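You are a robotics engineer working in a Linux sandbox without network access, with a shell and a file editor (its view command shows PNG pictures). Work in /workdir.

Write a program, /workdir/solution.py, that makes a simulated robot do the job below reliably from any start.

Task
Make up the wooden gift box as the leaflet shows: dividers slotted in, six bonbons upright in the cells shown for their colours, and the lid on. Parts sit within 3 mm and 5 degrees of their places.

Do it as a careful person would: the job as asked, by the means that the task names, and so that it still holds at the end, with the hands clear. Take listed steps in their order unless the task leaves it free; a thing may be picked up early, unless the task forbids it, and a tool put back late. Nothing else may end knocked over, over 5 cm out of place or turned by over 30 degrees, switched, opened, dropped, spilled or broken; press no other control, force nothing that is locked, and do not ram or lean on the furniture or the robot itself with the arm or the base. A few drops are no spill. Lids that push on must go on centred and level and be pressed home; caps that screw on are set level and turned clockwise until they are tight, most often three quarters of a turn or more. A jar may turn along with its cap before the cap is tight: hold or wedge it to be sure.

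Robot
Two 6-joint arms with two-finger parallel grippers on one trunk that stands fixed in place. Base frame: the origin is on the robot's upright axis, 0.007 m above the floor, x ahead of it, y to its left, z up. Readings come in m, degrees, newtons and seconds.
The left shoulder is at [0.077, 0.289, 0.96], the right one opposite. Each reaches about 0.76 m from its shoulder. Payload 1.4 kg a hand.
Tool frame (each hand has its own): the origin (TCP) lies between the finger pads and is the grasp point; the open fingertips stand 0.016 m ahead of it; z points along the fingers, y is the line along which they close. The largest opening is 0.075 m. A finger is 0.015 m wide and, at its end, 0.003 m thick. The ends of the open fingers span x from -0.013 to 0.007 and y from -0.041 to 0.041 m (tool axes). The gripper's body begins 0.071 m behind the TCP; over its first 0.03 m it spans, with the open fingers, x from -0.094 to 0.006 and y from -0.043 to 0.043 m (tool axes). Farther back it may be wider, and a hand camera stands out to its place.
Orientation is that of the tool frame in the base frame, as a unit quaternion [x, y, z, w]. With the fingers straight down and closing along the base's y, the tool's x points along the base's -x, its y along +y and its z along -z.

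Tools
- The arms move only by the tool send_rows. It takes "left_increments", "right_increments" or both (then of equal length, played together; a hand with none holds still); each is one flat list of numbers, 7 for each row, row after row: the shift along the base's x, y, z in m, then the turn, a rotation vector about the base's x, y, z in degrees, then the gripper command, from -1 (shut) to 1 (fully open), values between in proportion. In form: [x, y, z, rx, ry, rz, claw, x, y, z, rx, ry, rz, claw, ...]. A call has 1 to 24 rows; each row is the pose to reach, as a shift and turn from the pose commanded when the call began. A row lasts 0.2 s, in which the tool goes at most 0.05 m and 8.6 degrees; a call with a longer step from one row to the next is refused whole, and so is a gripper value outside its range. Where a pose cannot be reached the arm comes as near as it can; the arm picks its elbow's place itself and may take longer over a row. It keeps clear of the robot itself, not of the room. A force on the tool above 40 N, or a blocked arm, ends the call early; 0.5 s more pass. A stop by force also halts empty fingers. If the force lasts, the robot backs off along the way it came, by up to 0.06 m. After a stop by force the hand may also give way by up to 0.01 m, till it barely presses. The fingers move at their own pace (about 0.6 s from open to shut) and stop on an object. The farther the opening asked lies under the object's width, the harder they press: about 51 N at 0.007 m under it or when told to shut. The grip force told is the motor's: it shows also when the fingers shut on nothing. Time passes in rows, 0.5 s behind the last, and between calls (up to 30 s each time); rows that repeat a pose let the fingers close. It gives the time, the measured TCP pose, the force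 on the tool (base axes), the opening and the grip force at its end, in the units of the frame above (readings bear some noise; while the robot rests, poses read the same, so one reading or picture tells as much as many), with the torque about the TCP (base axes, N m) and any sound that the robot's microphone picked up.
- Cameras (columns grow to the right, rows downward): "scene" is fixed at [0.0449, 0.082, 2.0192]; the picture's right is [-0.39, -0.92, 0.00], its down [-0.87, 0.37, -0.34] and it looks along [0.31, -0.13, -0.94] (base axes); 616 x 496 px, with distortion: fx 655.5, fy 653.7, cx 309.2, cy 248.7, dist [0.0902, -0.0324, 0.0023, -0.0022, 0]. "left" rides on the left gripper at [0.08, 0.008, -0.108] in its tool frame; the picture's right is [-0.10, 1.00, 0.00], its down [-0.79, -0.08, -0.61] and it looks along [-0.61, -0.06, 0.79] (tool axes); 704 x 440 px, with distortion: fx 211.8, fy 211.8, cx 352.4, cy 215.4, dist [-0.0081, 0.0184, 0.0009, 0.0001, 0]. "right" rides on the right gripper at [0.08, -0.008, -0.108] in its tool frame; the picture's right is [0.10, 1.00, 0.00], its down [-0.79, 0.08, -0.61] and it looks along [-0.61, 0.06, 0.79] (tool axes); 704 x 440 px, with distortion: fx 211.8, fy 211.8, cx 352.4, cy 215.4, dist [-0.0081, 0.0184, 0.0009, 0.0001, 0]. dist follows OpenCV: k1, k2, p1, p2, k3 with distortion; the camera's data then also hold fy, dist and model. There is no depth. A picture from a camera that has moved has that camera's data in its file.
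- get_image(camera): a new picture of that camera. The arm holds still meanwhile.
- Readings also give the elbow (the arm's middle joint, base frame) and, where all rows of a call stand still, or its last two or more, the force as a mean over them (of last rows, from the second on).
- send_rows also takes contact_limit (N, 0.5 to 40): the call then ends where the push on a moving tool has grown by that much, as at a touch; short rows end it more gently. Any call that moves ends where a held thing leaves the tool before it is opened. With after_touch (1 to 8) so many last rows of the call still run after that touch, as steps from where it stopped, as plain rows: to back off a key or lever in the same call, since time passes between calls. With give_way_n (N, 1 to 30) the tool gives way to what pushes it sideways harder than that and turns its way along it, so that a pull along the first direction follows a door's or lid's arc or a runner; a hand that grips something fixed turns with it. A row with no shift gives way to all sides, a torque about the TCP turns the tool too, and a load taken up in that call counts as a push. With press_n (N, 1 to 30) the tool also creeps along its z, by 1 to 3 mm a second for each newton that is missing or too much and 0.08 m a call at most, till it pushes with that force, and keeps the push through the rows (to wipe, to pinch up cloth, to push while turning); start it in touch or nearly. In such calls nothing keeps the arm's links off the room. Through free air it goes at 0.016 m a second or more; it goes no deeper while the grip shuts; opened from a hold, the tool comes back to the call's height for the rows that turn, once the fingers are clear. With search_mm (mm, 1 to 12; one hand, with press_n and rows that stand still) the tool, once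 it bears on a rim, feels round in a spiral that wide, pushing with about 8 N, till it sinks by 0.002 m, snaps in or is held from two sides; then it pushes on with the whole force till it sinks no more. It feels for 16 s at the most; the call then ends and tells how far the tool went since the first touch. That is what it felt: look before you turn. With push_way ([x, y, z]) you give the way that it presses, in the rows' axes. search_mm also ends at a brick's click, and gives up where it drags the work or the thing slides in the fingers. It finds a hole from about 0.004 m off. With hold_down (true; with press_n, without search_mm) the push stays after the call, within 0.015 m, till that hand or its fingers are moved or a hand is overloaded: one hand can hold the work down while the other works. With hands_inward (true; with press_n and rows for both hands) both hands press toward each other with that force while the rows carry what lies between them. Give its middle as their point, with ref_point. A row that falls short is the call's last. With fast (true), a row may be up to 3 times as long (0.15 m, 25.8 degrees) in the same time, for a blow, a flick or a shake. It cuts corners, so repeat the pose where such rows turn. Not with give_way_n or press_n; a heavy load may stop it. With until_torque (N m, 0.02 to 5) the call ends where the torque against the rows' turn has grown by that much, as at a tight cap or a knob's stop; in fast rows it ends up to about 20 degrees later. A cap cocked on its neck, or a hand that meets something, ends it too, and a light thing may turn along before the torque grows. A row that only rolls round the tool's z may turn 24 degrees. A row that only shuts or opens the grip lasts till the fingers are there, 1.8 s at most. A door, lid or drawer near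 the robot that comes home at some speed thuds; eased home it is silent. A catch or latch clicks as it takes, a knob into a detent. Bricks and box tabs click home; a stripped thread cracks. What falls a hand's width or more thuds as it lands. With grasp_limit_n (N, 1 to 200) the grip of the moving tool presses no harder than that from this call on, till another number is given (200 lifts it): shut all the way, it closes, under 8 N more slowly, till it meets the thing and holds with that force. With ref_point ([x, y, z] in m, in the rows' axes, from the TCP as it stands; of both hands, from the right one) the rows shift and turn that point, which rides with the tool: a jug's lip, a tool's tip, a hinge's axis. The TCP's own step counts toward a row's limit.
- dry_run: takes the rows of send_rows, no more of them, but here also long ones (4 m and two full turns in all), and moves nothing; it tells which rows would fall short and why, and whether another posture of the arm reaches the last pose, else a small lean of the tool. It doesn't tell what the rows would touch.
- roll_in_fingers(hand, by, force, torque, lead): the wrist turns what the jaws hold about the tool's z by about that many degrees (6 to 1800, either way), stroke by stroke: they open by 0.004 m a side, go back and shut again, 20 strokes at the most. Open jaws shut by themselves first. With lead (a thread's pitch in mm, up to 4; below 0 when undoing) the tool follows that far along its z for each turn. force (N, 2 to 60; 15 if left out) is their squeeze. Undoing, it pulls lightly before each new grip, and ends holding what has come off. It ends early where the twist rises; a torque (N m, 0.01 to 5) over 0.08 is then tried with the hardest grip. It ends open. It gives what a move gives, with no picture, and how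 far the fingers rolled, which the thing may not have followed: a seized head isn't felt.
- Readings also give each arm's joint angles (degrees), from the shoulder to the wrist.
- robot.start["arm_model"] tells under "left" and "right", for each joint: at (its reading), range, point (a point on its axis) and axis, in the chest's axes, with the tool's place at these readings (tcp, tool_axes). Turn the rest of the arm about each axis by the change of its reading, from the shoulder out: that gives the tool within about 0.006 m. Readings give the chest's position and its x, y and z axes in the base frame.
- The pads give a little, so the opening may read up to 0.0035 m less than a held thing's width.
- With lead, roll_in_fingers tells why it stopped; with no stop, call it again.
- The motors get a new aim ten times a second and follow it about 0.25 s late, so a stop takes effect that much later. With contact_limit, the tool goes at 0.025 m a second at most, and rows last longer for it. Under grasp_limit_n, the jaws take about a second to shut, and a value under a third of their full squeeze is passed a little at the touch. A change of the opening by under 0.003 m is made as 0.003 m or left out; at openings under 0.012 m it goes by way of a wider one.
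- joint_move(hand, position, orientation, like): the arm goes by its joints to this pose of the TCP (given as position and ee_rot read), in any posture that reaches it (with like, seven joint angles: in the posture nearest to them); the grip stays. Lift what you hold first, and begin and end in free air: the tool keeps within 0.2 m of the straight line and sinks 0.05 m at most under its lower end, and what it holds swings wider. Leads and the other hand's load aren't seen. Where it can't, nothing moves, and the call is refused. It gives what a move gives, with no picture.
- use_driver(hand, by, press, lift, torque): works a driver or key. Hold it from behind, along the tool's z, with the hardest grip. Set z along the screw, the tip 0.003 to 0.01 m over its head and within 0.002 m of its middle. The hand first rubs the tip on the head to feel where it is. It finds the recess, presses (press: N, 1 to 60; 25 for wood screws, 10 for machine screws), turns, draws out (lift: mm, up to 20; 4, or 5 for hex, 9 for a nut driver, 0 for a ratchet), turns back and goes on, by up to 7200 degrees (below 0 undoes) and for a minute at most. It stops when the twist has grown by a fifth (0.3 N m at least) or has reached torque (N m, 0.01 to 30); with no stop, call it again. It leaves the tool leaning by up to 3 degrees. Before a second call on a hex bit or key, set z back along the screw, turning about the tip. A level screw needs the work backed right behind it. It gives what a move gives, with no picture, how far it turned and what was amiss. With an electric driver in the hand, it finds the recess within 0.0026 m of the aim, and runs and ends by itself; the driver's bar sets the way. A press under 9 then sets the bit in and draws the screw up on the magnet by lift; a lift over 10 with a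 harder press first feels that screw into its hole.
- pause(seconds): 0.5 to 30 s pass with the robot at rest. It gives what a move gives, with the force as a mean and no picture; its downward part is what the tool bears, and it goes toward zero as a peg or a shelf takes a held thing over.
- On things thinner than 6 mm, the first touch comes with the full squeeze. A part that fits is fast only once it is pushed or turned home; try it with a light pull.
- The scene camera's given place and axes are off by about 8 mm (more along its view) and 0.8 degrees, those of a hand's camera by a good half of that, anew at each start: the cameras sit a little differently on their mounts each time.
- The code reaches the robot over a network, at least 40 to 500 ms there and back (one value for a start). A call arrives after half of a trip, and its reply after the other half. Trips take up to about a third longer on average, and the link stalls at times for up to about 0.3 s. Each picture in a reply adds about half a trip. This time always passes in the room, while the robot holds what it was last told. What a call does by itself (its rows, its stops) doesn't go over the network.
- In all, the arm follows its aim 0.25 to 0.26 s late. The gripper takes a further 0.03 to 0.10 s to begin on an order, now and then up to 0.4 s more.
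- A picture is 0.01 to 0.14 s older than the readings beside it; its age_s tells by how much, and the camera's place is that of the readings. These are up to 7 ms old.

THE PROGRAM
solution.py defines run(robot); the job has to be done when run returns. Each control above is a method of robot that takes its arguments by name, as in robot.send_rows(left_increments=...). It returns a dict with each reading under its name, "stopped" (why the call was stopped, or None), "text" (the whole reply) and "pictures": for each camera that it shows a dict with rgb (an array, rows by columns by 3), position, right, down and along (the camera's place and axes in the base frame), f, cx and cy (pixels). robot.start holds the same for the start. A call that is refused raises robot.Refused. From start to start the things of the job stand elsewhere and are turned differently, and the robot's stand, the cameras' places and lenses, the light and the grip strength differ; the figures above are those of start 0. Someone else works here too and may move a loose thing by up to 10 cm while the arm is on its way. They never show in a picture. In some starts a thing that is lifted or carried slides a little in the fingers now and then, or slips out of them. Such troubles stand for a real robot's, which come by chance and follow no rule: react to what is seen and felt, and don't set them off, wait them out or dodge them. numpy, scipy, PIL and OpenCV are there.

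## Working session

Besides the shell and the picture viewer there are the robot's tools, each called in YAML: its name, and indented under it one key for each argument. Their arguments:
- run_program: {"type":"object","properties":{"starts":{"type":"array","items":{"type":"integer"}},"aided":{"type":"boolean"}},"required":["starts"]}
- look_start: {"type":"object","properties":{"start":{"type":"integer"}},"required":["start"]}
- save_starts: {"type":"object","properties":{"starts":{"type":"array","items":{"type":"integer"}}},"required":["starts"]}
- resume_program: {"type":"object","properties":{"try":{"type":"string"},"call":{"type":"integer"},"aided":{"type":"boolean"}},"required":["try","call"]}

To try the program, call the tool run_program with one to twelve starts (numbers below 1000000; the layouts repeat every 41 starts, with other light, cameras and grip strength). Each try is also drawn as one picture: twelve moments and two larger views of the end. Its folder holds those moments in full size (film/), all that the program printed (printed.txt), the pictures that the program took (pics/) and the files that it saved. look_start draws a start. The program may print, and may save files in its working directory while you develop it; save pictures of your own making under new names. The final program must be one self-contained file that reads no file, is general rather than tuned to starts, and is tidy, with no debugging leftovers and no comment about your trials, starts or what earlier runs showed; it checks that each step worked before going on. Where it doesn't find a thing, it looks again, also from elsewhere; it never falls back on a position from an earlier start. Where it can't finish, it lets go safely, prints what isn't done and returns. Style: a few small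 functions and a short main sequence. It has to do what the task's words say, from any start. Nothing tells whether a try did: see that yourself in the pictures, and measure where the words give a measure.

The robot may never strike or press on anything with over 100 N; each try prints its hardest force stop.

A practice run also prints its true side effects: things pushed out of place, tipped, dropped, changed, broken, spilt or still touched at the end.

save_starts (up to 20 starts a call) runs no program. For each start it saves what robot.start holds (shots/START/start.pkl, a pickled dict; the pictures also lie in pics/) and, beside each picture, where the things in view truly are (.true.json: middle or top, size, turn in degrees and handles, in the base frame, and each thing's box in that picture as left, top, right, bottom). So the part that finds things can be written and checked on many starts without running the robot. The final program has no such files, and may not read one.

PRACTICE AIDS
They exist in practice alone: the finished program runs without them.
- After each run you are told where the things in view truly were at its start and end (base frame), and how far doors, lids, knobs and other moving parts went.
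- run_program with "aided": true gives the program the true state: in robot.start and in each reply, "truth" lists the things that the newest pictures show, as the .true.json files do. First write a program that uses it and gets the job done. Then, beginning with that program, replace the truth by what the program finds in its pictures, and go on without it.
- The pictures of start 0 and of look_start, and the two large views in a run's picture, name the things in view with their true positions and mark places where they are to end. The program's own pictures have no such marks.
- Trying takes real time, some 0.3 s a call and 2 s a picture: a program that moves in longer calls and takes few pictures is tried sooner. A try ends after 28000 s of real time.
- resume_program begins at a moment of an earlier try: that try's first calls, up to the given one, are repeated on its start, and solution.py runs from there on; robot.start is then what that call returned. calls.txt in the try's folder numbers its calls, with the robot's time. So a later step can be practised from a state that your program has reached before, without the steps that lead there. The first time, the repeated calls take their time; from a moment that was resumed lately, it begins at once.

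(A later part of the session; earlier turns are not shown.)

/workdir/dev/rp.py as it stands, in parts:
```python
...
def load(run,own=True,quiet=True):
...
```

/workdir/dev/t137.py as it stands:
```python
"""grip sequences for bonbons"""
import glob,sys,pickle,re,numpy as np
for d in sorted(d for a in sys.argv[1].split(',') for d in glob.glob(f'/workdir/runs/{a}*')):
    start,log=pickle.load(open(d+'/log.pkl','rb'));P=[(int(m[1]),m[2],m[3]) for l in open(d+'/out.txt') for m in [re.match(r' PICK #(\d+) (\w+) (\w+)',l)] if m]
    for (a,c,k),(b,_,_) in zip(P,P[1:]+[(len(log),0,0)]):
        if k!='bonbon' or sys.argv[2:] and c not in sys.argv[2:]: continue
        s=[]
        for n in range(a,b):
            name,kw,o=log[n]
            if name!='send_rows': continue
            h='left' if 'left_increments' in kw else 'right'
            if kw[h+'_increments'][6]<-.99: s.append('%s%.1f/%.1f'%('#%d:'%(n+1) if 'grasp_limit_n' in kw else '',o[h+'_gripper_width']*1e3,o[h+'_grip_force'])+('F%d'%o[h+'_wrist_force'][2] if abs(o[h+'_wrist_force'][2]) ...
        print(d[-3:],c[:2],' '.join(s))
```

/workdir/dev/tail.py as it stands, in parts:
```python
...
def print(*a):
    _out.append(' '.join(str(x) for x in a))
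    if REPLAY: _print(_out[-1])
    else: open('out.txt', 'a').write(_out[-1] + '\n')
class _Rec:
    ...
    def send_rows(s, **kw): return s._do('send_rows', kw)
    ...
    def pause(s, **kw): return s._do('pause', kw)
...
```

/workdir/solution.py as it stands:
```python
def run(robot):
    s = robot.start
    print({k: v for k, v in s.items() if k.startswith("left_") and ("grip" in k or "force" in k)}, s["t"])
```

View /workdir/tmp/a.png

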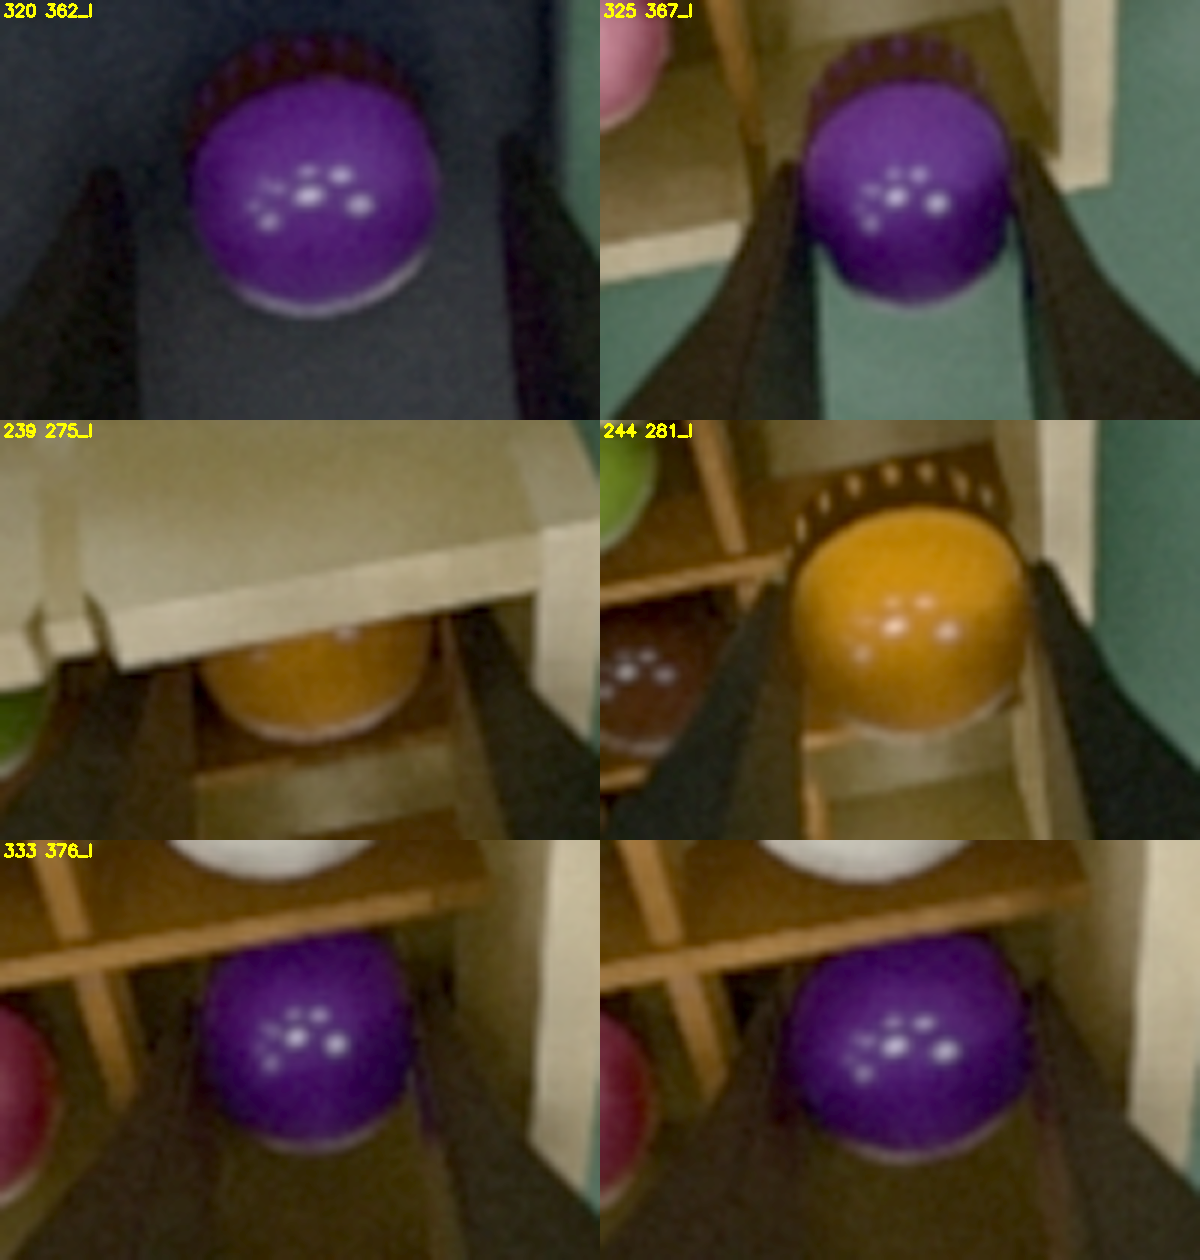

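```bash
cd /workdir && python3 - <<'E'
import glob,numpy as np,collections
for r in ('059','060','061'):
  tot=collections.Counter();bad=collections.Counter()
  for f in sorted(glob.glob(f'runs/{r}*/out.txt')):
    D=collections.defaultdict(list)
    for l in open(f):
        if l.startswith(' EXP'): l=l.split();D[l[1]].append([float(x) for x in l[2:]])
    for k,v in D.items():
        v=np.array(v)
        if r=='061': w,F=v[:,3],v[:,4];cmd=v[0,2]
        else: w,F=v[:,6],v[:,7];cmd=0 if r=='059' else dict(gr=26,br=26.7,pi=27.4,**{'or':26},wh=26.7,pu=27.4)[k]
        i=np.flatnonzero((w<27.1)|(F>6.6))
        tot[cmd]+=i[0]+1 if len(i) else len(v);bad[cmd]+=len(i)>0
        if len(i): print(f[5:17],k,cmd,i[0],v[max(i[0]-1,0)].tolist()[2:],'->',v[i[0]].tolist()[1:],'->',v[min(i[0]+1,len(v)-1)].tolist()[-4:])
  print(r,dict(tot),dict(bad))
E
```

```text
059_start291 gr 0 9 [1.7, 0.5, -5.7, 30.9, 27.9, 5.5, 1.5] -> [1.0, 1.7, 0.5, -5.7, 30.9, 24.3, 8.2, 2.1] -> [31.1, 24.9, 4.5, 1.7]
059_start291 br 0 60 [-1.5, -0.6, -2.5, 31.5, 28.1, 3.2, 1.6] -> [0.0, -2.1, 0.8, 0.6, 31.0, 20.2, 0.7, 1.7] -> [31.2, 18.4, 0.7, 6.1]
059_start291 pi 0 12 [2.5, -1.7, -1.2, 30.9, 27.8, 4.4, 1.5] -> [0.0, 1.7, -0.4, -3.9, 30.8, 25.0, 6.6, 2.0] -> [31.1, 27.2, 0.5, 1.4]
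059_start291 or 0 74 [-1.0, 0.7, -2.7, 31.1, 27.7, 3.5, 1.5] -> [0.0, -2.8, -0.6, -4.5, 30.8, 25.8, 6.1, 2.3] -> [30.8, 24.9, 5.2, 2.1]
059_start291 wh 0 58 [-2.8, 1.0, -2.2, 31.5, 28.7, 1.0, 1.5] -> [0.0, -1.3, 1.1, 0.9, 31.7, 23.6, 16.2, 2.1] -> [31.2, 23.0, 4.2, 1.8]
059_start291 pu 0 65 [1.8, 1.0, -4.4, 31.1, 27.6, 2.3, 1.5] -> [1.0, 1.8, 1.0, -4.4, 31.6, 25.6, 3.9, 2.0] -> [31.6, 25.5, 5.1, 1.8]
059_start292 gr 0 56 [1.0, 1.1, -4.6, 31.0, 27.7, 3.7, 1.4] -> [0.0, -2.0, -0.3, -2.9, 31.7, 26.9, 5.4, 1.9] -> [30.9, 27.5, 3.2, 1.4]
059_start292 br 0 34 [0.1, -0.9, -2.4, 30.8, 27.5, 3.2, 1.5] -> [0.0, 2.8, 0.3, 0.0, 31.5, 24.6, 18.2, 2.0] -> [31.2, 25.4, 5.1, 2.2]
059_start292 pi 0 2 [2.5, 0.0, -1.3, 31.3, 28.0, 3.8, 1.4] -> [0.0, -1.7, -0.4, -5.7, 31.0, 26.6, 5.6, 2.2] -> [31.7, 28.0, 1.9, 1.5]
059_start292 wh 0 37 [2.0, 0.6, 1.0, 31.0, 27.5, 2.9, 1.5] -> [1.0, 2.0, 0.6, 1.0, 31.5, 26.6, 5.9, 2.0] -> [31.6, 28.1, 2.3, 1.4]
059_start292 pu 0 16 [1.0, -0.1, 1.4, 31.1, 27.8, 3.9, 1.5] -> [0.0, 2.0, 0.6, -3.5, 30.9, 27.0, 5.9, 2.0] -> [31.0, 28.4, 1.7, 1.4]
059_start293 gr 0 27 [1.7, 0.1, -1.1, 30.9, 27.5, 3.7, 1.6] -> [1.0, 1.7, 0.1, -1.1, 31.7, 26.4, 4.5, 2.1] -> [31.4, 27.5, 0.6, 1.6]
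059_start293 or 0 39 [0.0, 0.4, -1.3, 31.7, 28.8, 1.8, 1.6] -> [1.0, 0.0, 0.4, -1.3, 31.8, 26.2, 2.5, 2.1] -> [31.4, 28.0, 3.1, 1.7]
059_start293 pu 0 19 [0.3, 0.6, -5.8, 30.7, 27.8, 4.2, 1.7] -> [1.0, 0.3, 0.6, -5.8, 30.7, 26.9, 5.3, 2.2] -> [31.0, 28.2, 1.0, 1.6]
059_start294 gr 0 17 [0.8, -0.2, -5.1, 30.7, 27.8, 5.3, 1.5] -> [1.0, 0.8, -0.2, -5.1, 30.7, 25.8, 5.6, 2.1] -> [31.6, 25.5, 4.6, 1.7]
059_start294 br 0 25 [-2.1, 0.3, 1.1, 31.0, 27.3, 2.5, 1.6] -> [1.0, -2.1, 0.3, 1.1, 31.3, 23.5, 18.1, 2.1] -> [31.3, 24.9, 4.8, 1.7]
059_start294 pi 0 1 [-1.8, 0.1, -3.1, 31.3, 27.8, 2.8, 1.5] -> [1.0, -1.8, 0.1, -3.1, 31.6, 24.4, 15.8, 2.0] -> [31.6, 24.9, 2.8, 1.7]
059_start294 or 0 19 [-0.0, -0.7, -0.5, 31.6, 28.7, 0.3, 1.5] -> [1.0, -0.0, -0.7, -0.5, 31.9, 24.9, 6.2, 2.6] -> [31.0, 25.5, 3.3, 1.7]
059_start294 wh 0 37 [-3.0, -1.0, -4.1, 31.0, 27.3, 3.6, 1.5] -> [1.0, -3.0, -1.0, -4.1, 31.3, 23.2, 17.1, 2.0] -> [31.3, 24.6, 1.3, 1.6]
059_start294 pu 0 81 [-2.8, 0.0, 0.6, 31.6, 28.7, 0.1, 1.5] -> [1.0, -2.8, 0.0, 0.6, 31.6, 24.1, 4.2, 2.1] -> [31.3, 24.9, 3.9, 1.7]
059_start296 gr 0 26 [-3.5, -0.3, -1.9, 31.7, 28.7, 1.2, 1.5] -> [0.0, 1.7, 0.2, -6.2, 30.7, 25.4, 18.1, 1.6] -> [31.0, 27.1, 1.9, 1.6]
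059_start296 br 0 27 [1.6, 0.8, -6.3, 31.0, 27.7, 3.4, 1.5] -> [1.0, 1.6, 0.8, -6.3, 31.7, 25.4, 3.8, 2.0] -> [31.4, 26.1, 2.6, 1.8]
059_start296 or 0 52 [0.4, -0.1, 0.1, 31.7, 29.0, 1.5, 1.5] -> [0.0, -2.5, -0.2, -6.2, 31.0, 25.7, 5.5, 2.1] -> [30.7, 24.8, 6.2, 2.3]
059_start296 wh 0 12 [2.0, 0.2, 0.8, 31.4, 28.7, 1.6, 1.5] -> [0.0, 0.8, -0.4, -4.6, 30.7, 26.4, 5.0, 2.1] -> [31.4, 27.7, 1.8, 1.5]
059_start296 pu 0 32 [2.9, -0.6, -6.1, 31.4, 28.4, 0.2, 1.5] -> [0.0, -2.6, -0.0, -5.4, 31.4, 24.4, 15.0, 2.0] -> [31.0, 25.1, 1.1, 1.7]
059 {0: np.int64(982)} {0: 25}
060_start294 gr 26 21 [-0.7, -0.7, 0.1, 30.7, 27.3, 3.4, 1.3] -> [1.0, -0.7, -0.7, 0.1, 31.3, 26.1, 0.0, 1.8] -> [31.0, 24.1, 0.1, 2.1]
060_start294 br 26.7 28 [1.6, 0.2, -0.7, 30.7, 27.3, 3.7, 1.3] -> [0.0, -2.4, 0.6, -1.2, 31.3, 26.1, 9.8, 2.2] -> [31.0, 28.1, 1.6, 1.5]
060_start294 pi 27.4 33 [-3.2, 0.0, -1.2, 30.7, 27.3, 3.6, 1.1] -> [1.0, -3.2, 0.0, -1.2, 31.3, 26.1, 9.1, 2.0] -> [31.0, 28.1, 1.0, 1.3]
060_start294 or 26 36 [3.1, 0.6, -1.3, 31.0, 27.5, 4.1, 1.3] -> [0.0, 1.7, 0.3, -2.2, 31.6, 26.1, 8.8, 1.5] -> [31.0, 27.5, 2.7, 1.3]
060_start294 wh 26.7 49 [0.2, 0.7, -2.7, 30.7, 27.3, 3.1, 1.5] -> [1.0, 0.2, 0.7, -2.7, 31.3, 23.5, 7.4, 1.9] -> [31.3, 27.3, 0.1, 1.3]
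060_start294 pu 27.4 32 [-2.2, 0.5, -4.0, 31.3, 27.5, 2.1, 1.4] -> [0.0, 0.9, -0.6, -1.6, 31.6, 26.7, 5.9, 1.5] -> [30.7, 27.3, 3.7, 1.2]
060_start296 gr 26 6 [-2.6, 0.2, -1.4, 31.0, 27.7, 4.7, 1.5] -> [0.0, -0.6, 0.7, -4.0, 30.7, 25.7, 0.1, 1.7] -> [31.7, 24.8, 0.1, 1.5]
060_start296 pu 27.4 24 [-0.6, 0.2, -2.0, 31.4, 28.7, 0.6, 1.3] -> [0.0, 1.3, 1.0, 0.6, 31.7, 26.4, 8.9, 1.9] -> [31.4, 27.7, 2.3, 1.3]
060 {26: np.int64(228), 26.7: np.int64(295), 27.4: np.int64(236)} {26: 3, 26.7: 2, 27.4: 3}
061_start209 gr 27.5 36 [27.5, 27.8, 4.8, 30.7, 27.8, 5.0, 1.3] -> [0.0, 27.5, 26.2, 6.0, 30.7, 27.8, 5.7, 1.1] -> [31.4, 27.5, 1.5, 1.3]
061_start209 br 0.0 17 [0.0, 27.5, 2.8, 31.0, 27.5, 2.8, 1.5] -> [5.0, 0.0, 26.6, 6.1, 31.4, 26.6, 6.1, 2.0] -> [31.4, 27.8, 0.7, 1.5]
061_start209 pi 27.5 17 [27.5, 28.8, 1.9, 31.4, 28.8, 2.5, 1.3] -> [5.0, 27.5, 26.6, 5.5, 30.7, 27.8, 6.0, 1.3] -> [31.7, 28.2, 1.4, 1.5]
061_start209 or 0.0 42 [0.0, 27.8, 5.1, 30.7, 27.8, 5.1, 1.5] -> [6.0, 0.0, 26.2, 5.8, 30.7, 26.2, 5.8, 1.8] -> [31.7, 27.8, 2.1, 1.5]
061_start209 wh 27.5 63 [27.5, 27.8, 5.3, 31.0, 27.8, 5.4, 1.3] -> [3.0, 27.5, 26.2, 4.9, 31.0, 27.8, 5.8, 1.3] -> [31.4, 27.5, 1.4, 1.3]
061_start209 pu 0.0 22 [0.0, 27.8, 5.2, 30.7, 27.8, 5.2, 1.5] -> [10.0, 0.0, 25.9, 19.9, 30.7, 25.9, 19.9, 1.4] -> [31.4, 25.0, 5.3, 2.3]
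061_start294 gr 27.5 58 [27.5, 27.8, 2.3, 31.3, 27.8, 2.4, 1.3] -> [10.0, 27.5, 26.4, 6.3, 31.6, 26.4, 8.5, 1.3] -> [31.3, 27.5, 1.6, 1.1]
061_start296 wh 27.5 0 [27.5, 23.8, 13.3, 30.7, 27.7, 5.4, 1.3] -> [0.0, 27.5, 23.8, 13.3, 30.7, 27.7, 5.4, 1.3] -> [31.0, 28.1, 0.1, 1.3]
061_start297 gr 27.5 25 [27.5, 27.5, 3.6, 30.8, 27.5, 3.2, 1.0] -> [1.0, 27.5, 26.6, 4.2, 31.5, 26.8, 5.8, 1.1] -> [31.7, 27.7, 0.5, 1.2]
061_start297 br 0.0 63 [0.0, 27.5, 3.1, 30.8, 27.5, 3.1, 1.4] -> [3.0, 0.0, 26.2, 5.9, 31.5, 26.2, 5.9, 1.9] -> [31.2, 25.1, 6.5, 1.9]
061_start297 pi 27.5 17 [27.5, 27.5, 2.7, 30.8, 27.5, 3.1, 1.0] -> [5.0, 27.5, 26.2, 3.6, 31.5, 26.4, 8.6, 1.1] -> [31.0, 28.2, 0.0, 1.1]
061_start297 or 0.0 8 [0.0, 27.5, 3.6, 30.8, 27.5, 3.6, 1.3] -> [8.0, 0.0, 26.2, 4.8, 31.5, 26.2, 4.8, 1.9] -> [31.2, 26.2, 4.9, 1.4]
061_start297 wh 27.5 14 [27.5, 27.5, 3.1, 31.0, 27.5, 2.7, 1.0] -> [2.0, 27.5, 26.4, 5.1, 31.7, 26.4, 8.6, 1.1] -> [31.5, 27.7, 0.8, 1.2]
061_start297 pu 0.0 1 [0.0, 27.7, 2.9, 31.0, 27.7, 2.9, 1.3] -> [1.0, 0.0, 26.2, 5.1, 31.7, 26.2, 5.1, 2.1] -> [31.2, 27.5, 1.0, 1.3]
061_start298 br 0.0 24 [0.0, 27.9, 2.5, 31.6, 27.9, 2.5, 1.9] -> [0.0, 0.0, 24.8, 3.8, 31.0, 24.8, 3.8, 2.1] -> [30.7, 24.5, 3.2, 2.1]
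061_start298 wh 27.5 21 [27.5, 27.6, 5.5, 30.7, 27.6, 5.1, 1.6] -> [9.0, 27.5, 26.0, 5.2, 30.7, 27.6, 5.1, 1.6] -> [31.0, 27.3, 1.4, 1.6]
061 {np.float64(27.5): np.int64(692), np.float64(0.0): np.int64(748)} {np.float64(27.5): 9, np.float64(0.0): 7}
```

```bash
cd /workdir && grep -n -i "grip\|limit" dev/x[1-6].py dev/xlib.py | cut -c1-220 | head -40; grep -l "EXP\|GRIP" runs/0[0-5]*/out.txt runs/0[0-5]*/printed.txt 2>/dev/null | head -20
```

```text
dev/x1.py:11:        hand.grip(44)
dev/x1.py:19:                hand.grip(31)
dev/x1.py:21:                hand.grip(35)
dev/x1.py:22:            w = hand.opening; hand.grip(0, 1); a, f = hand.opening, REC.last[hand.name + '_grip_force']
dev/x1.py:23:            hand.grip(44, 1)
dev/x1.py:26:      hand.grip(44)
dev/x2.py:5:    for limit in (1, 200):
dev/x2.py:9:                h.grip(w, limit); o.append('%g:%.1f' % (w, h.opening))
dev/x2.py:10:            print('EXP', limit, *o)
dev/x6.py:3:        r=robot.send_rows(left_increments=[0,0,0,0,0,0,min(o/37.5-1,1)]*3,grasp_limit_n=f)
dev/x6.py:5:        print(o,f,r['left_gripper_width'],r['left_grip_force'],sorted({t['yaw'] for t in T if 'short' in t['name']}))
dev/xlib.py:13:        s.f=np.array(o[s.side+'_wrist_force']);s.w=o[s.side+'_gripper_width']
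dev/xlib.py:28:        print(s.side,'t',s.o['t'],'cmd',p.round(4),'err',((s.p-p)*1e3).round(1),Rot.from_matrix(s.R@R.T).as_rotvec(degrees=True).round(2),'F',s.f,'w',s.w,s.o[s.side+'_grip_force'],list(s.o.get('pictures',{
runs/021_start44/out.txt
runs/021_start77/out.txt
runs/022_start57/out.txt
runs/022_start62/out.txt
runs/023_start57/out.txt
runs/023_start62/out.txt
runs/024_start44/out.txt
runs/024_start57/out.txt
runs/024_start62/out.txt
runs/026_start100/out.txt
runs/027_start86/out.txt
runs/028_start57/out.txt
runs/028_start62/out.txt
runs/028_start86/out.txt
runs/030_start104/out.txt
runs/030_start62/out.txt
runs/030_start77/out.txt
runs/031_start44/out.txt
runs/031_start62/out.txt
runs/031_start77/out.txt
```

```bash
cd /workdir && cat dev/x1.py dev/x2.py | cut -c1-220; for r in 021_start44 022_start57 023_start57 024_start44 026_start100; do echo == $r; grep EXP runs/$r/out.txt | head -7 | cut -c1-260; done
```

```text
def run(robot):
    bench = Bench(robot, leaflet())
    persist(survey, bench)
    for name in ('purple', 'green', 'pink', 'orange', 'brown'):
      try:
        part = [p for p in bench.parts if name in p.name][0]
        plan = best_plan(bench.hands, part, part.pose)
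        hand = plan.hand; hand.hold, hand.grasp = plan.hold, inv(plan.hold.tool); _Q['facing'] = plan.facing
        hand.grip(44)
        for i in range(2):
            bench.go(hand, part.pose @ shift(z=24) @ plan.facing @ plan.hold.tool)
            bench.find(hand.look(), part)
        steer(bench, hand, part, plan.facing, (2, 2, 2, 3, 3, 3))
        o = []
        for i in range(25):
            for k in range(8):
                hand.grip(31)
                if abs(hand.opening - 31) < 0.45: break
                hand.grip(35)
            w = hand.opening; hand.grip(0, 1); a, f = hand.opening, REC.last[hand.name + '_grip_force']
            hand.grip(44, 1)
            print('EXP', name, k, w, a, f)
      except Trouble as e: print('BAD', name, e)
      hand.grip(44)
      hand.glide(shift(z=45) @ hand.tool)


def run(robot):
    h = Hand(robot, 'right', -1)
    for limit in (1, 200):
        for seq in ([44, 32, 32, 32, 33, 33, 34, 34, 35, 36, 37, 38, 39, 40, 39, 38, 37, 36, 35, 34, 33, 32, 31, 30], [20, 30, 30, 20, 30.4, 30.4, 20, 30.8, 30.8, 20, 31.2, 31.2, 20, 31.6, 31.6, 20, 32, 32]):
            o = []
            for w in seq:
                h.grip(w, limit); o.append('%g:%.1f' % (w, h.opening))
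            print('EXP', limit, *o)
== 021_start44
EXP brown [ 2.4 -0.1 27.3  4.6 27.3  4.2 27.3  4.1] 0.772 0 [0.03, 0.029, 0.025]
EXP brown [ 1.9 -0.  27.3  5.1 27.3  4.9 27.3  5. ] 0.772 0 [0.03, 0.029, 0.025]
EXP brown [-1.4 -0.5 27.3  4.1 27.3  4.1 27.3  3.9] 0.774 0 [0.03, 0.029, 0.025]
EXP brown [-2.4 -1.  27.3  4.1 27.3  4.1 27.3  3.9] 0.772 0 [0.03, 0.029, 0.025]
EXP brown [-5.3 -0.1 27.3  5.5 27.3  5.8 27.3  4.8] 0.773 0 [0.03, 0.029, 0.025]
EXP purple [ 3.5 -1.  27.1  4.6 27.1  4.5 27.1  4.4] 0.771 0 [0.03, 0.029, 0.025]
EXP purple [ 0.6 -0.3 27.3  4.7 27.3  4.7 27.3  5.5] 0.773 0 [0.03, 0.029, 0.025]
== 022_start57
EXP 27.8 1 44 26.8/9.4 29.0/0.5 29.1/0.7 26.8/8.7 29.0/0.7 28.3/2.0 -> 28.3/2.5 0.762 0
EXP 27.8 3 44 27.4/5.8 27.4/5.5 27.1/6.9 27.3/5.7 27.4/5.1 27.4/5.3 -> 27.4/4.9 0.761 0
EXP 27.4 1 44 27.4/5.3 27.4/5.6 27.4/5.2 27.4/5.3 28.6/1.3 29.0/0.6 -> 29.0/1.1 0.763 0
EXP 27.4 3 44 27.1/6.5 27.4/5.7 27.0/7.3 27.3/6.2 27.4/4.6 27.4/5.2 -> 27.4/5.4 0.763 0
EXP 27.0 1 44 28.6/1.4 28.8/1.0 29.0/0.4 28.3/1.8 27.4/4.9 27.4/5.0 -> 27.4/5.1 0.763 0
EXP 27.0 2 44 28.6/1.0 27.1/6.5 27.3/6.2 27.4/5.4 27.4/5.5 27.4/5.2 -> 27.4/5.1 0.765 0
EXP 27 1 32 28.5/0.7 28.1/2.6 28.3/2.1 28.5/0.9 27.3/4.6 28.5/1.2 -> 28.5/1.2 0.764 0
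== 023_start57
EXP 28.6 200 44 28.5/0.0 28.5/0.1 28.5/0.1 28.5/0.1 28.5/0.0 -> 28.5/0.1 0.754 0
EXP 28.2 200 33 28.5/0.2 28.5/0.1 28.5/0.0 28.5/0.0 28.5/0.1 -> 28.5/0.1 0.754 0
EXP 28.2 200 44 28.5/0.0 28.5/0.1 28.5/0.1 28.5/0.0 28.5/0.0 -> 28.5/0.1 0.754 0
EXP 27.8 200 33 27.1/7.3 27.1/7.2 27.3/6.6 27.3/6.4 27.3/6.4 -> 27.3/6.6 0.764 0
EXP 27.8 200 44 27.1/7.2 27.3/6.7 27.1/7.3 27.1/7.7 27.1/7.2 -> 27.1/6.9 0.764 0
EXP 27.4 200 33 27.4/1.1 27.6/1.5 27.8/0.7 27.8/0.1 27.8/0.0 -> 27.8/0.1 0.754 0
== 024_start44
EXP purple 31.9>28.3/1.3 32.3>28.6/1.1 32.5>28.6/0.9 31.5>27.9/2.1 32.1>28.3/1.3 32.3>28.6/0.6 32.5>28.8/0.5 30.7>27.3/3.5 -> 27.3/3.5 0.77 0
EXP green 32.3>28.8/1.2 31.3>27.9/3.0 31.9>28.3/2.1 32.3>28.6/1.1 31.3>28.6/1.5 33.6>27.5/4.6 32.5>28.8/1.1 33.6>27.5/4.4 -> 27.5/4.3 0.772 0
EXP pink 31.5>27.9/2.2 31.1>27.5/3.1 31.5>28.8/1.0 29.0/0.4>26.5/4.5 29.4/0.1>27.1/2.8 29.2/0.1>27.7/1.3 28.8/0.1>25.2/1.5 29.4/0.1>26.9/2.3 -> 26.9/2.0 0.77 0
EXP orange 31.7>28.1/1.3 31.3>27.7/2.8 31.7>26.9/0.0 30.9>26.9/0.0 31.7>24.8/0.0 31.7>24.8/0.1 31.7>24.8/0.0 31.7>24.8/0.0 -> 24.8/0.0 0.762 0
EXP brown 26.5/8.1 28.6/1.0 26.5/8.1 28.6/1.5 27.9/2.7 26.5/0.1 26.0/0.1 26.0/0.1 -> 26.0/0.1 0.762 0
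EXP white 32.1>25.6/6.2>25.8/5.4 30.9>27.3/1.6>25.2/6.4 31.3>24.8/5.7>25.0/5.9 31.9>25.4/2.8>25.6/2.6 31.5>25.2/3.6>25.2/3.8 31.3>25.2/4.4>25.2/4.4 32.1>25.6/2.6>25.6/2.3 31.5>26.0/2.0>26.0/2.3 -> 26.0/1.7 0.769 0
== 026_start100
EXP 1 44:41.9 32:30.1 32:30.1 32:29.8 33:32.6 33:32.6 34:32.6 34:32.6 35:35.8 36:35.8 37:35.8 38:37.8 39:37.8 40:37.8 39:37.8 38:37.8 37:34.9 36:34.6 35:34.6 34:33.6 33:32.6 32:31.7 31:30.7 30:29.8
EXP 1 20:19.8 30:29.8 30:29.8 20:19.8 30.4:30.7 30.4:30.7 20:17.6 30.8:30.7 30.8:30.7 20:17.6 31.2:30.7 31.2:30.7 20:18.6 31.6:31.7 31.6:31.7 20:18.6 32:31.7 32:31.7
EXP 200 44:43.8 32:31.7 32:31.7 32:31.7 33:31.7 33:31.7 34:34.6 34:34.6 35:34.6 36:34.6 37:37.8 38:37.8 39:37.8 40:40.6 39:40.6 38:37.8 37:37.8 36:37.8 35:34.6 34:34.6 33:34.6 32:31.7 31:31.7 30:31.7
EXP 200 20:19.8 30:29.8 30:29.8 20:19.8 30.4:30.7 30.4:30.7 20:19.8 30.8:30.7 30.8:30.7 20:19.8 31.2:30.7 31.2:30.7 20:19.8 31.6:31.7 31.6:31.7 20:19.8 32:31.7 32:31.7
```

```bash
cd /workdir && for r in 022_start57 022_start62 023_start57 023_start62; do echo == $r; grep EXP runs/$r/out.txt | cut -c1-200; done; sed -n '/^def run(robot)/,/development only/p' runs/023_start57/solution.py | tail -32 | cut -c1-200
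```

```text
== 022_start57
EXP 27.8 1 44 26.8/9.4 29.0/0.5 29.1/0.7 26.8/8.7 29.0/0.7 28.3/2.0 -> 28.3/2.5 0.762 0
EXP 27.8 3 44 27.4/5.8 27.4/5.5 27.1/6.9 27.3/5.7 27.4/5.1 27.4/5.3 -> 27.4/4.9 0.761 0
EXP 27.4 1 44 27.4/5.3 27.4/5.6 27.4/5.2 27.4/5.3 28.6/1.3 29.0/0.6 -> 29.0/1.1 0.763 0
EXP 27.4 3 44 27.1/6.5 27.4/5.7 27.0/7.3 27.3/6.2 27.4/4.6 27.4/5.2 -> 27.4/5.4 0.763 0
EXP 27.0 1 44 28.6/1.4 28.8/1.0 29.0/0.4 28.3/1.8 27.4/4.9 27.4/5.0 -> 27.4/5.1 0.763 0
EXP 27.0 2 44 28.6/1.0 27.1/6.5 27.3/6.2 27.4/5.4 27.4/5.5 27.4/5.2 -> 27.4/5.1 0.765 0
EXP 27 1 32 28.5/0.7 28.1/2.6 28.3/2.1 28.5/0.9 27.3/4.6 28.5/1.2 -> 28.5/1.2 0.764 0
EXP 0 1 32 28.8/1.1 28.2/2.4 26.7/5.9 28.1/1.8 26.8/5.5 28.1/1.3 -> 28.1/1.1 0.762 0
EXP 0 1 44 27.0/4.0 27.0/4.8 28.2/1.3 27.1/4.3 26.8/4.9 26.8/5.1 -> 26.8/5.0 0.762 0
EXP 26.2 1 44 26.8/5.3 26.8/5.2 26.8/4.7 26.8/5.1 26.8/5.2 26.8/4.8 -> 26.8/5.9 0.761 0
== 022_start62
EXP 27.8 1 44 26.6/8.7 28.9/0.5 28.5/2.6 27.4/4.7 28.9/0.9 28.1/2.3 -> 28.1/2.2 0.774 0
EXP 27.8 3 44 27.4/0.1 28.5/0.0 28.5/0.1 26.3/0.1 26.3/0.0 28.5/0.0 -> 28.5/0.1 0.766 0
EXP 27.4 1 44 26.3/0.1 25.5/0.6 25.5/0.1 25.5/0.1 25.5/0.0 25.5/0.0 -> 25.5/0.0 0.766 0
EXP 27.4 3 44 25.5/0.0 27.8/0.0 27.8/0.0 27.8/0.1 27.8/0.0 27.8/0.1 -> 27.8/0.0 0.766 0
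EXP 27.0 1 44 25.5/0.0 25.9/0.0 25.2/0.8 26.3/0.0 26.6/0.1 26.6/0.0 -> 26.6/0.1 0.766 0
EXP 27.0 2 44 25.5/0.0 26.6/0.1 26.6/0.1 25.9/0.0 25.9/0.1 25.9/0.0 -> 25.9/0.1 0.766 0
EXP 27 1 32 25.2/1.3 25.2/0.1 26.3/0.1 25.2/0.0 25.2/0.1 26.3/0.0 -> 26.3/0.0 0.766 0
EXP 0 1 32 28.5/1.5 28.9/1.4 28.9/0.5 28.5/2.3 28.9/1.2 28.1/2.9 -> 28.1/2.7 0.774 0
EXP 0 1 44 28.5/1.5 28.9/1.2 28.1/2.5 26.3/15.5 27.8/1.4 27.0/5.0 -> 27.0/4.2 0.775 0
EXP 26.2 1 44 26.6/4.5 28.1/1.6 28.1/0.5 26.3/0.6 25.2/0.1 26.3/0.0 -> 26.3/0.0 0.766 0
== 023_start57
EXP 28.6 200 44 28.5/0.0 28.5/0.1 28.5/0.1 28.5/0.1 28.5/0.0 -> 28.5/0.1 0.754 0
EXP 28.2 200 33 28.5/0.2 28.5/0.1 28.5/0.0 28.5/0.0 28.5/0.1 -> 28.5/0.1 0.754 0
EXP 28.2 200 44 28.5/0.0 28.5/0.1 28.5/0.1 28.5/0.0 28.5/0.0 -> 28.5/0.1 0.754 0
EXP 27.8 200 33 27.1/7.3 27.1/7.2 27.3/6.6 27.3/6.4 27.3/6.4 -> 27.3/6.6 0.764 0
EXP 27.8 200 44 27.1/7.2 27.3/6.7 27.1/7.3 27.1/7.7 27.1/7.2 -> 27.1/6.9 0.764 0
EXP 27.4 200 33 27.4/1.1 27.6/1.5 27.8/0.7 27.8/0.1 27.8/0.0 -> 27.8/0.1 0.754 0
== 023_start62
EXP 28.6 200 44 27.4/5.9 28.9/1.8 28.5/0.0 28.5/0.0 28.5/0.0 -> 28.5/0.1 0.766 0
EXP 28.2 200 33 28.5/0.0 28.5/0.0 28.5/0.1 28.5/0.2 28.5/0.1 -> 28.5/0.0 0.766 0
EXP 28.2 200 44 28.5/0.1 28.5/0.2 28.5/0.1 28.5/0.0 28.5/0.1 -> 28.5/0.2 0.766 0
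EXP 27.8 200 33 28.1/3.6 27.0/6.7 27.0/7.3 27.4/6.0 27.0/6.4 -> 27.0/6.5 0.774 0
EXP 27.8 200 44 27.4/6.3 27.4/6.0 27.4/6.4 27.0/7.0 27.4/6.4 -> 27.4/6.4 0.775 0
EXP 27.4 200 33 27.0/8.4 27.8/4.4 27.4/6.9 27.4/7.2 27.8/0.0 -> 27.8/0.0 0.766 1
def _inbox(bench, thing, frame, seat=None):
    b, p = _true('box', bench.box.pose), _true(thing.name, frame)
    if not (b and p): return ''
    B = _tp(b) @ shift(z=-20); B = B @ turn(z=180 * round(heading(inv(B) @ bench.box.pose) / 180))
    h = 12.5 if thing.round else 14 if thing.name == 'lid' else 9
    return 'T%s %s' % (moved(inv(B @ (_Q['seat'] if seat is None else seat)), [_tp(p)[:3, 3]])[0] - [0, 0, h], p['tilt'])
def _obs(r, bench, hand, goal, *a, **k):
    f = hand.tool @ hand.grasp
    q = lambda t: '%.2f' % max([x[1] for x in _Q.get(id(t.shape), [(0, 0)])])
    F = np.array(REC.last[hand.name + '_wrist_force']).round().astype(int)
    if hand.held and goal is bench.box:
        print('  #%d' % REC.n, offsets_of(inv(goal.pose @ _Q['seat']) @ f), _inbox(bench, hand.held, f), 'q', q(goal), q(hand.held), 'slid', offsets_of(inv(hand.hold.spot) @ hand.hold.tool @ hand.gras
    else: print('  #%d' % REC.n, goal.name, offsets_of(inv(goal.pose @ _Q['facing']) @ f), 'q', q(goal), 'F', F, 'z %.1f' % (goal.pose[2, 3] - bench.table))
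def _pick(bench, thing, plan):
    _Q.update(facing=plan.facing, hold=plan.hold.tool, seat=plan.way if thing.seat is None else thing.seat @ plan.way)
    print(' PICK #%d' % REC.n, thing.name, plan.hand.name, 'at', thing.pose[:3, 3], 'tilt %.0f yaw %.0f' % (180 - lean(plan.hold.tool), heading(thing.pose @ plan.facing @ plan.hold.tool)), 'to yaw %.0
def _fit(r, view, shape, *a, **k):
    if _Q.get('view') is not view.picture:
        for key in [key for key in _Q if isinstance(key, int)]: del _Q[key]
    _Q['view'] = view.picture; _Q.setdefault(id(shape), []).append(r)
    if REPLAY and (not KEEP or view.picture['n'] in KEEP): FITS.setdefault(view.picture['n'], [view]).append((shape, *r))
FITS = {}; KEEP = set()
_wrap('observe', after=_obs); _wrap('pick', before=_pick); _wrap('fit', after=_fit)
_wrap('carry', before=lambda b, t, p: print(' CARRY', t.name, offsets_of(t.pose)[[0, 1, 5]].astype(int), offsets_of(p)[[0, 1, 5]].astype(int)))
_wrap('survey', after=lambda r, b, *a: print(' SURVEY #%d table %.1f' % (REC.n, b.table), [h.errors for h in b.hands], 'missing', [p.name for p in b.parts if p.lost]))
def _bp(plan, hands, thing, seat): _Q.update(seat=plan.way if thing.seat is None else thing.seat @ plan.way)
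_wrap('best_plan', after=_bp); _wrap('back_off', before=lambda *a: print(' BACK #%d' % REC.n))
def _seat(r, b, p):
    S = p.seat @ p.plan.way; f, q = max(_Q.get(id(p.shape), [(p.pose, 0)]), key=lambda x: x[1])
    print(' SEAT #%d' % REC.n, p.name, '%.1f' % r, offsets_of(inv(b.box.pose @ S) @ f)[:2 if p.round else 6], _inbox(b, p, p.pose, S), '%.2f' % q)
_wrap('misfit', after=_seat)
_wrap('square_up', after=lambda r, b, h: print(' SQUARED #%d' % REC.n, offsets_of(h.hold.tool @ h.grasp)))
```

```bash
cd /workdir && python3 - <<'E'
import glob,pickle,numpy as np
R=[]
for d in sorted(glob.glob('runs/06*')):
    try: s,log=pickle.load(open(d+'/log.pkl','rb'))
    except Exception: continue
    dt=[b[2]['t']-a[2]['t'] for a,b in zip(log,log[1:]) if b[0]=='get_image' and 't' in b[2] and 't' in a[2]]
    g=[b[2]['t']-a[2]['t'] for a,b in zip(log,log[1:]) if 'grasp_limit_n' in b[1] and 'grasp_limit_n' in a[1]]
    R.append((round(min(g),2) if g else 9,d[-3:],np.round(np.median(dt),2) if dt else None))
print(sorted(R)[:12]); print([k for k in log[3][2]] , [l[2]['text'] for l in log if l[0]=='get_image'][0][:300])
E
cat > solution.py <<'E'
def run(robot):
    out = open("out.txt", "w")
    def rows(o, n=1, move=0):
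        return [x for i in range(n) for x in (0, 0, move * (i + 1), 0, 0, 0, min(o / 37.5 - 1, 1))]
    r = robot.dry_run(left_increments=rows(75))
    print(list(r), r["text"][:300], file=out)
    r = robot.pause(seconds=0.5)
    print(list(r), r["t"], file=out)
    for i in range(3):
        r = robot.send_rows(left_increments=rows(75)); print(r["t"], file=out)
    sign = 1
    for limit, cmd, start in ((1, 0, 75), (1, 0, 31), (1, 0, 31), (3, 0, 31), (7, 0, 31), (9, 0, 31), (1, 20, 31), (1, 27.5, 31), (1, 27.5, 31), (1, 27.5, 35)):
        for move in (0.002, 0):
            r = robot.send_rows(left_increments=rows(start, 3), grasp_limit_n=200); t0 = r["t"]; sign = -sign
            seq = [(0, r["left_gripper_width"])]
            r = robot.send_rows(left_increments=rows(cmd, 1, move * sign), grasp_limit_n=limit)
            for i in range(8):
                seq.append((round(r["t"] - t0, 2), round(r["left_gripper_width"] * 1e3, 1), r["left_grip_force"]))
                r = robot.pause(seconds=0.5)
            print(limit, cmd, start, move, seq, file=out)
E
```

```text
[(0.9, '297', None), (1.0, '294', None), (1.0, '294', None), (1.1, '209', None), (1.1, '292', None), (1.1, '296', None), (1.1, '296', None), (1.1, '300', None), (1.1, '311', None), (1.1, '322', None), (1.1, '331', None), (1.2, '301', None)]
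['stopped', 'text', 't', 'left_position', 'left_ee_rot', 'left_wrist_force', 'left_mean force', 'left_moment', 'left_gripper_width', 'left_grip_force', 'left_joint angles', 'left_elbow', 'right_position', 'right_ee_rot', 'right_wrist_force', 'right_mean force', 'right_moment', 'right_gripper_width', 'right_grip_force', 'right_joint angles', 'right_elbow', "left joints allow a turn about the tool's z of", 'chest position', 'chest axes', 'truth', 'pictures'] taken
```

run_program:
  starts: [297]
  aided: true

```text
start 297: the program ran to its end; ended at 234 s after 205 calls; force stops 0; side effects: none; picture: runs/076_start297/film.png
truly, at the start (base frame, m): wooden gift box middle [0.455, 0.096, 0.755], turned -180.0 degrees; long divider middle [0.475, 0.307, 0.756], turned 2.0 degrees; short divider middle [0.476, 0.267, 0.756], turned 2.0 degrees; short divider middle [0.478, 0.227, 0.756], turned 2.0 degrees; brown bonbon middle [0.382, -0.107, 0.752], turned 82.0 degrees; purple bonbon middle [0.439, -0.115, 0.752], turned 82.0 degrees; green bonbon middle [0.431, -0.173, 0.752], turned 82.0 degrees; orange bonbon middle [0.496, -0.123, 0.752], turned 82.0 degrees; pink bonbon middle [0.489, -0.181, 0.752], turned 82.0 degrees; white bonbon middle [0.546, -0.189, 0.752], turned 82.0 degrees; gift box lid middle [0.605, 0.228, 0.75], turned -97.0 degrees; yellow bonbon middle [0.374, -0.165, 0.752], turned 82.0 degrees; slat rack middle [0.476, 0.267, 0.744], turned -88.0 degrees; bonbon dish middle [0.464, -0.148, 0.739], turned -98.0 degrees
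truly, at the end (base frame, m): wooden gift box middle [0.455, 0.096, 0.755], turned -180.0 degrees; long divider middle [0.475, 0.307, 0.756], turned 2.0 degrees; short divider middle [0.476, 0.267, 0.756], turned 2.0 degrees; short divider middle [0.478, 0.227, 0.756], turned 2.0 degrees; brown bonbon middle [0.382, -0.107, 0.752], turned 82.0 degrees; purple bonbon middle [0.439, -0.115, 0.752], turned 82.0 degrees; green bonbon middle [0.431, -0.173, 0.752], turned 82.0 degrees; orange bonbon middle [0.496, -0.123, 0.752], turned 82.0 degrees; pink bonbon middle [0.489, -0.181, 0.752], turned 82.0 degrees; white bonbon middle [0.546, -0.189, 0.752], turned 82.0 degrees; gift box lid middle [0.605, 0.228, 0.75], turned -97.0 degrees; slat rack middle [0.476, 0.267, 0.744], turned -88.0 degrees; yellow bonbon middle [0.374, -0.165, 0.752], turned 82.0 degrees; bonbon dish middle [0.464, -0.148, 0.739], turned -98.0 degrees
```

```bash
cd /workdir && cat $(ls -d runs/*_start297 | tail -1)/out.txt | cut -c1-420
```

```text
['stopped', 'text', 'every row is in reach', 'truth', 'pictures'] every row is in reach
['stopped', 'text', 't', 'left_position', 'left_ee_rot', 'left_wrist_force', 'left_mean force', 'left_moment', 'left_gripper_width', 'left_grip_force', 'left_joint angles', 'left_elbow', 'right_position', 'right_ee_rot', 'right_wrist_force', 'right_mean force', 'right_moment', 'right_gripper_width', 'right_grip_force', 'right_joint angles', 'right_elbow', 'chest position', 'chest axes', 'truth', 'pictures'] 1.1
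1.9
2.6
3.4
1 0 75 0.002 [(0, 0.075), (1.4, 56.1, 0.0), (2.4, 40.9, 0.0), (3.5, 26.0, 0.1), (4.5, 7.9, 0.0), (5.6, 0.0, 9.5), (6.6, 0.0, 9.3), (7.7, 0.0, 9.3), (8.8, 0.0, 9.0)]
1 0 75 0 [(0, 0.0748), (5.1, 0.0, 0.0), (6.2, 0.0, 0.0), (7.3, 0.0, 0.1), (8.3, 0.0, 0.0), (9.4, 0.0, 0.0), (10.4, 0.0, 0.0), (11.5, 0.0, 0.0), (12.5, 0.0, 0.0)]
1 0 31 0.002 [(0, 0.031), (1.3, 13.0, 0.0), (2.4, 0.0, 28.8), (3.5, 0.0, 28.6), (4.5, 0.0, 29.1), (5.6, 0.0, 28.8), (6.6, 0.0, 29.0), (7.7, 0.0, 29.1), (8.7, 0.0, 28.7)]
1 0 31 0 [(0, 0.031), (2.5, 0.0, 29.4), (3.6, 0.0, 29.2), (4.6, 0.0, 29.1), (5.7, 0.0, 29.3), (6.8, 0.0, 29.5), (7.8, 0.0, 29.6), (8.9, 0.0, 29.4), (9.9, 0.0, 29.4)]
1 0 31 0.002 [(0, 0.031), (0.8, 20.9, 0.1), (1.9, 0.0, 0.1), (2.9, 0.0, 0.1), (4.0, 0.0, 0.1), (5.0, 0.0, 0.0), (6.1, 0.0, 0.0), (7.1, 0.0, 0.2), (8.2, 0.0, 0.1)]
1 0 31 0 [(0, 0.031), (2.4, 0.0, 0.0), (3.4, 0.0, 0.1), (4.5, 0.0, 0.0), (5.6, 0.0, 0.1), (6.6, 0.0, 0.0), (7.7, 0.0, 0.2), (8.7, 0.0, 0.1), (9.8, 0.0, 0.1)]
3 0 31 0.002 [(0, 0.031), (1.3, 15.2, 0.0), (2.3, 0.4, 0.0), (3.4, 0.4, 0.0), (4.4, 0.4, 0.1), (5.5, 0.4, 0.0), (6.5, 0.4, 0.2), (7.6, 0.4, 0.1), (8.7, 0.4, 0.1)]
3 0 31 0 [(0, 0.0315), (2.3, 0.0, 38.9), (3.4, 0.0, 39.8), (4.4, 0.0, 38.9), (5.5, 0.0, 38.9), (6.6, 0.0, 38.7), (7.6, 0.0, 39.3), (8.7, 0.0, 39.5), (9.7, 0.0, 39.3)]
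7 0 31 0.002 [(0, 0.031), (1.3, 15.0, 0.0), (2.4, 0.0, 0.0), (3.4, 0.0, 0.1), (4.5, 0.0, 0.1), (5.5, 0.0, 0.0), (6.6, 0.0, 0.1), (7.7, 0.0, 0.2), (8.7, 0.0, 0.0)]
7 0 31 0 [(0, 0.031), (2.3, 0.0, 0.1), (3.4, 0.0, 0.1), (4.4, 0.0, 0.1), (5.5, 0.0, 0.0), (6.7, 0.0, 0.0), (7.8, 0.0, 0.0), (8.8, 0.0, 0.1), (9.8, 0.0, 0.0)]
9 0 31 0.002 [(0, 0.031), (1.2, 15.2, 0.1), (2.3, 0.4, 0.1), (3.4, 0.4, 0.1), (4.4, 0.4, 0.0), (5.5, 0.4, 0.0), (6.6, 0.4, 0.1), (7.6, 0.4, 0.0), (8.7, 0.4, 0.1)]
9 0 31 0 [(0, 0.0315), (2.4, 0.0, 39.4), (3.4, 0.0, 38.8), (4.5, 0.0, 39.0), (5.5, 0.0, 39.4), (6.6, 0.0, 39.2), (7.7, 0.0, 39.5), (8.7, 0.0, 39.0), (9.8, 0.0, 39.7)]
1 20 31 0.002 [(0, 0.031), (1.3, 18.9, 0.1), (2.3, 18.9, 0.0), (3.4, 18.9, 0.0), (4.4, 18.9, 0.0), (5.5, 18.9, 0.0), (6.5, 18.9, 0.0), (7.6, 18.9, 0.1), (8.7, 18.9, 0.0)]
1 20 31 0 [(0, 0.031), (1.2, 18.0, 0.1), (2.3, 17.8, 0.0), (3.4, 20.9, 0.1), (4.4, 17.8, 0.0), (5.5, 17.8, 0.0), (6.5, 17.8, 0.0), (7.6, 20.9, 0.1), (8.6, 17.8, 0.1)]
1 27.5 31 0.002 [(0, 0.0308), (0.8, 26.8, 0.0), (1.9, 26.8, 0.1), (2.9, 26.8, 0.2), (4.0, 26.8, 0.1), (5.1, 26.8, 0.1), (6.1, 26.8, 0.0), (7.2, 26.8, 0.0), (8.2, 26.8, 0.1)]
1 27.5 31 0 [(0, 0.0308), (1.3, 26.8, 0.1), (2.4, 26.8, 0.0), (3.4, 26.8, 0.1), (4.5, 26.8, 0.1), (5.6, 26.8, 0.0), (6.6, 26.8, 0.1), (7.7, 26.8, 0.1), (8.7, 26.8, 0.0)]
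1 27.5 31 0.002 [(0, 0.0308), (1.3, 26.8, 0.0), (2.4, 26.8, 0.1), (3.4, 26.8, 0.0), (4.5, 26.8, 0.1), (5.6, 26.8, 0.0), (6.6, 26.8, 0.0), (7.7, 26.8, 0.1), (8.7, 26.8, 0.0)]
1 27.5 31 0 [(0, 0.0308), (1.2, 26.8, 0.0), (2.3, 26.8, 0.1), (3.3, 26.8, 0.1), (4.4, 26.8, 0.0), (5.5, 26.8, 0.1), (6.5, 26.8, 0.1), (7.6, 26.8, 0.1), (8.6, 26.8, 0.1)]
1 27.5 35 0.002 [(0, 0.0348), (1.2, 25.7, 0.1), (2.3, 25.7, 0.0), (3.3, 25.7, 0.1), (4.4, 25.7, 0.0), (5.5, 25.7, 0.0), (6.5, 25.7, 0.1), (7.6, 25.7, 0.2), (8.6, 25.7, 0.0)]
1 27.5 35 0 [(0, 0.0348), (1.0, 25.7, 0.1), (2.0, 25.7, 0.1), (3.1, 25.7, 0.1), (4.1, 25.7, 0.1), (5.2, 25.7, 0.1), (6.2, 25.7, 0.0), (7.3, 25.7, 0.1), (8.3, 25.7, 0.1)]
```

```bash
cd /workdir && python3 dev/t137.py 04,05,06 2>/dev/null | python3 -c "
import sys,re
n=0
for l in sys.stdin:
    p=l.split()
    if len(p)<4: continue
    n+=1
    T=[(t.startswith('#'),float(re.sub(r'#\d+:','',t).split('/')[0])) for t in p[2:]]
    if any(not b[0] and abs(a[1]-b[1])>.45 for a,b in zip(T,T[1:])) or T[0][1]<27.2: print(l[:170].rstrip())
print(n)
"; python3 dev/t137.py 04 2>&1 | tail -2
```

```text
208 gr #138:27.8/3.5 27.8/3.6 27.8/3.4 27.8/3.4 0.0/0.0 0.0/0.1 #145:0.0/0.0 0.0/0.1 0.0/0.0 0.0/0.1 0.0/0.0 0.0/0.1 0.0/0.0 0.0/0.0 0.0/0.1
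209 pi #186:25.9/20.8 #189:26.9/3.5 26.9/3.8 26.9/3.2 26.9/3.9 26.9/3.6 26.9/3.5 26.9/3.7 26.9/3.4
210 br #163:27.8/5.0 #166:27.5/4.7 #169:27.5/5.1 #172:27.5/5.5 26.5/5.5 26.7/5.7 26.7/5.7 26.7/5.7 26.7/5.0
210 or #218:27.0/5.6 #222:28.0/2.9 28.0/2.8 28.0/3.3 28.0/2.9 28.0/3.0 28.0/3.4 28.0/2.9
229 br #160:27.7/4.4 27.7/4.5 12.0/0.1 #163:0.1/0.1 0.1/0.0 0.1/0.1 0.1/0.0 0.1/0.0 0.1/0.0 0.1/0.0 0.1/0.1
55
                          ~~~~^^^^^^^^^^^^^^^^^^^
FileNotFoundError: [Errno 2] No such file or directory: '/workdir/runs/041_start174/log.pkl'
```

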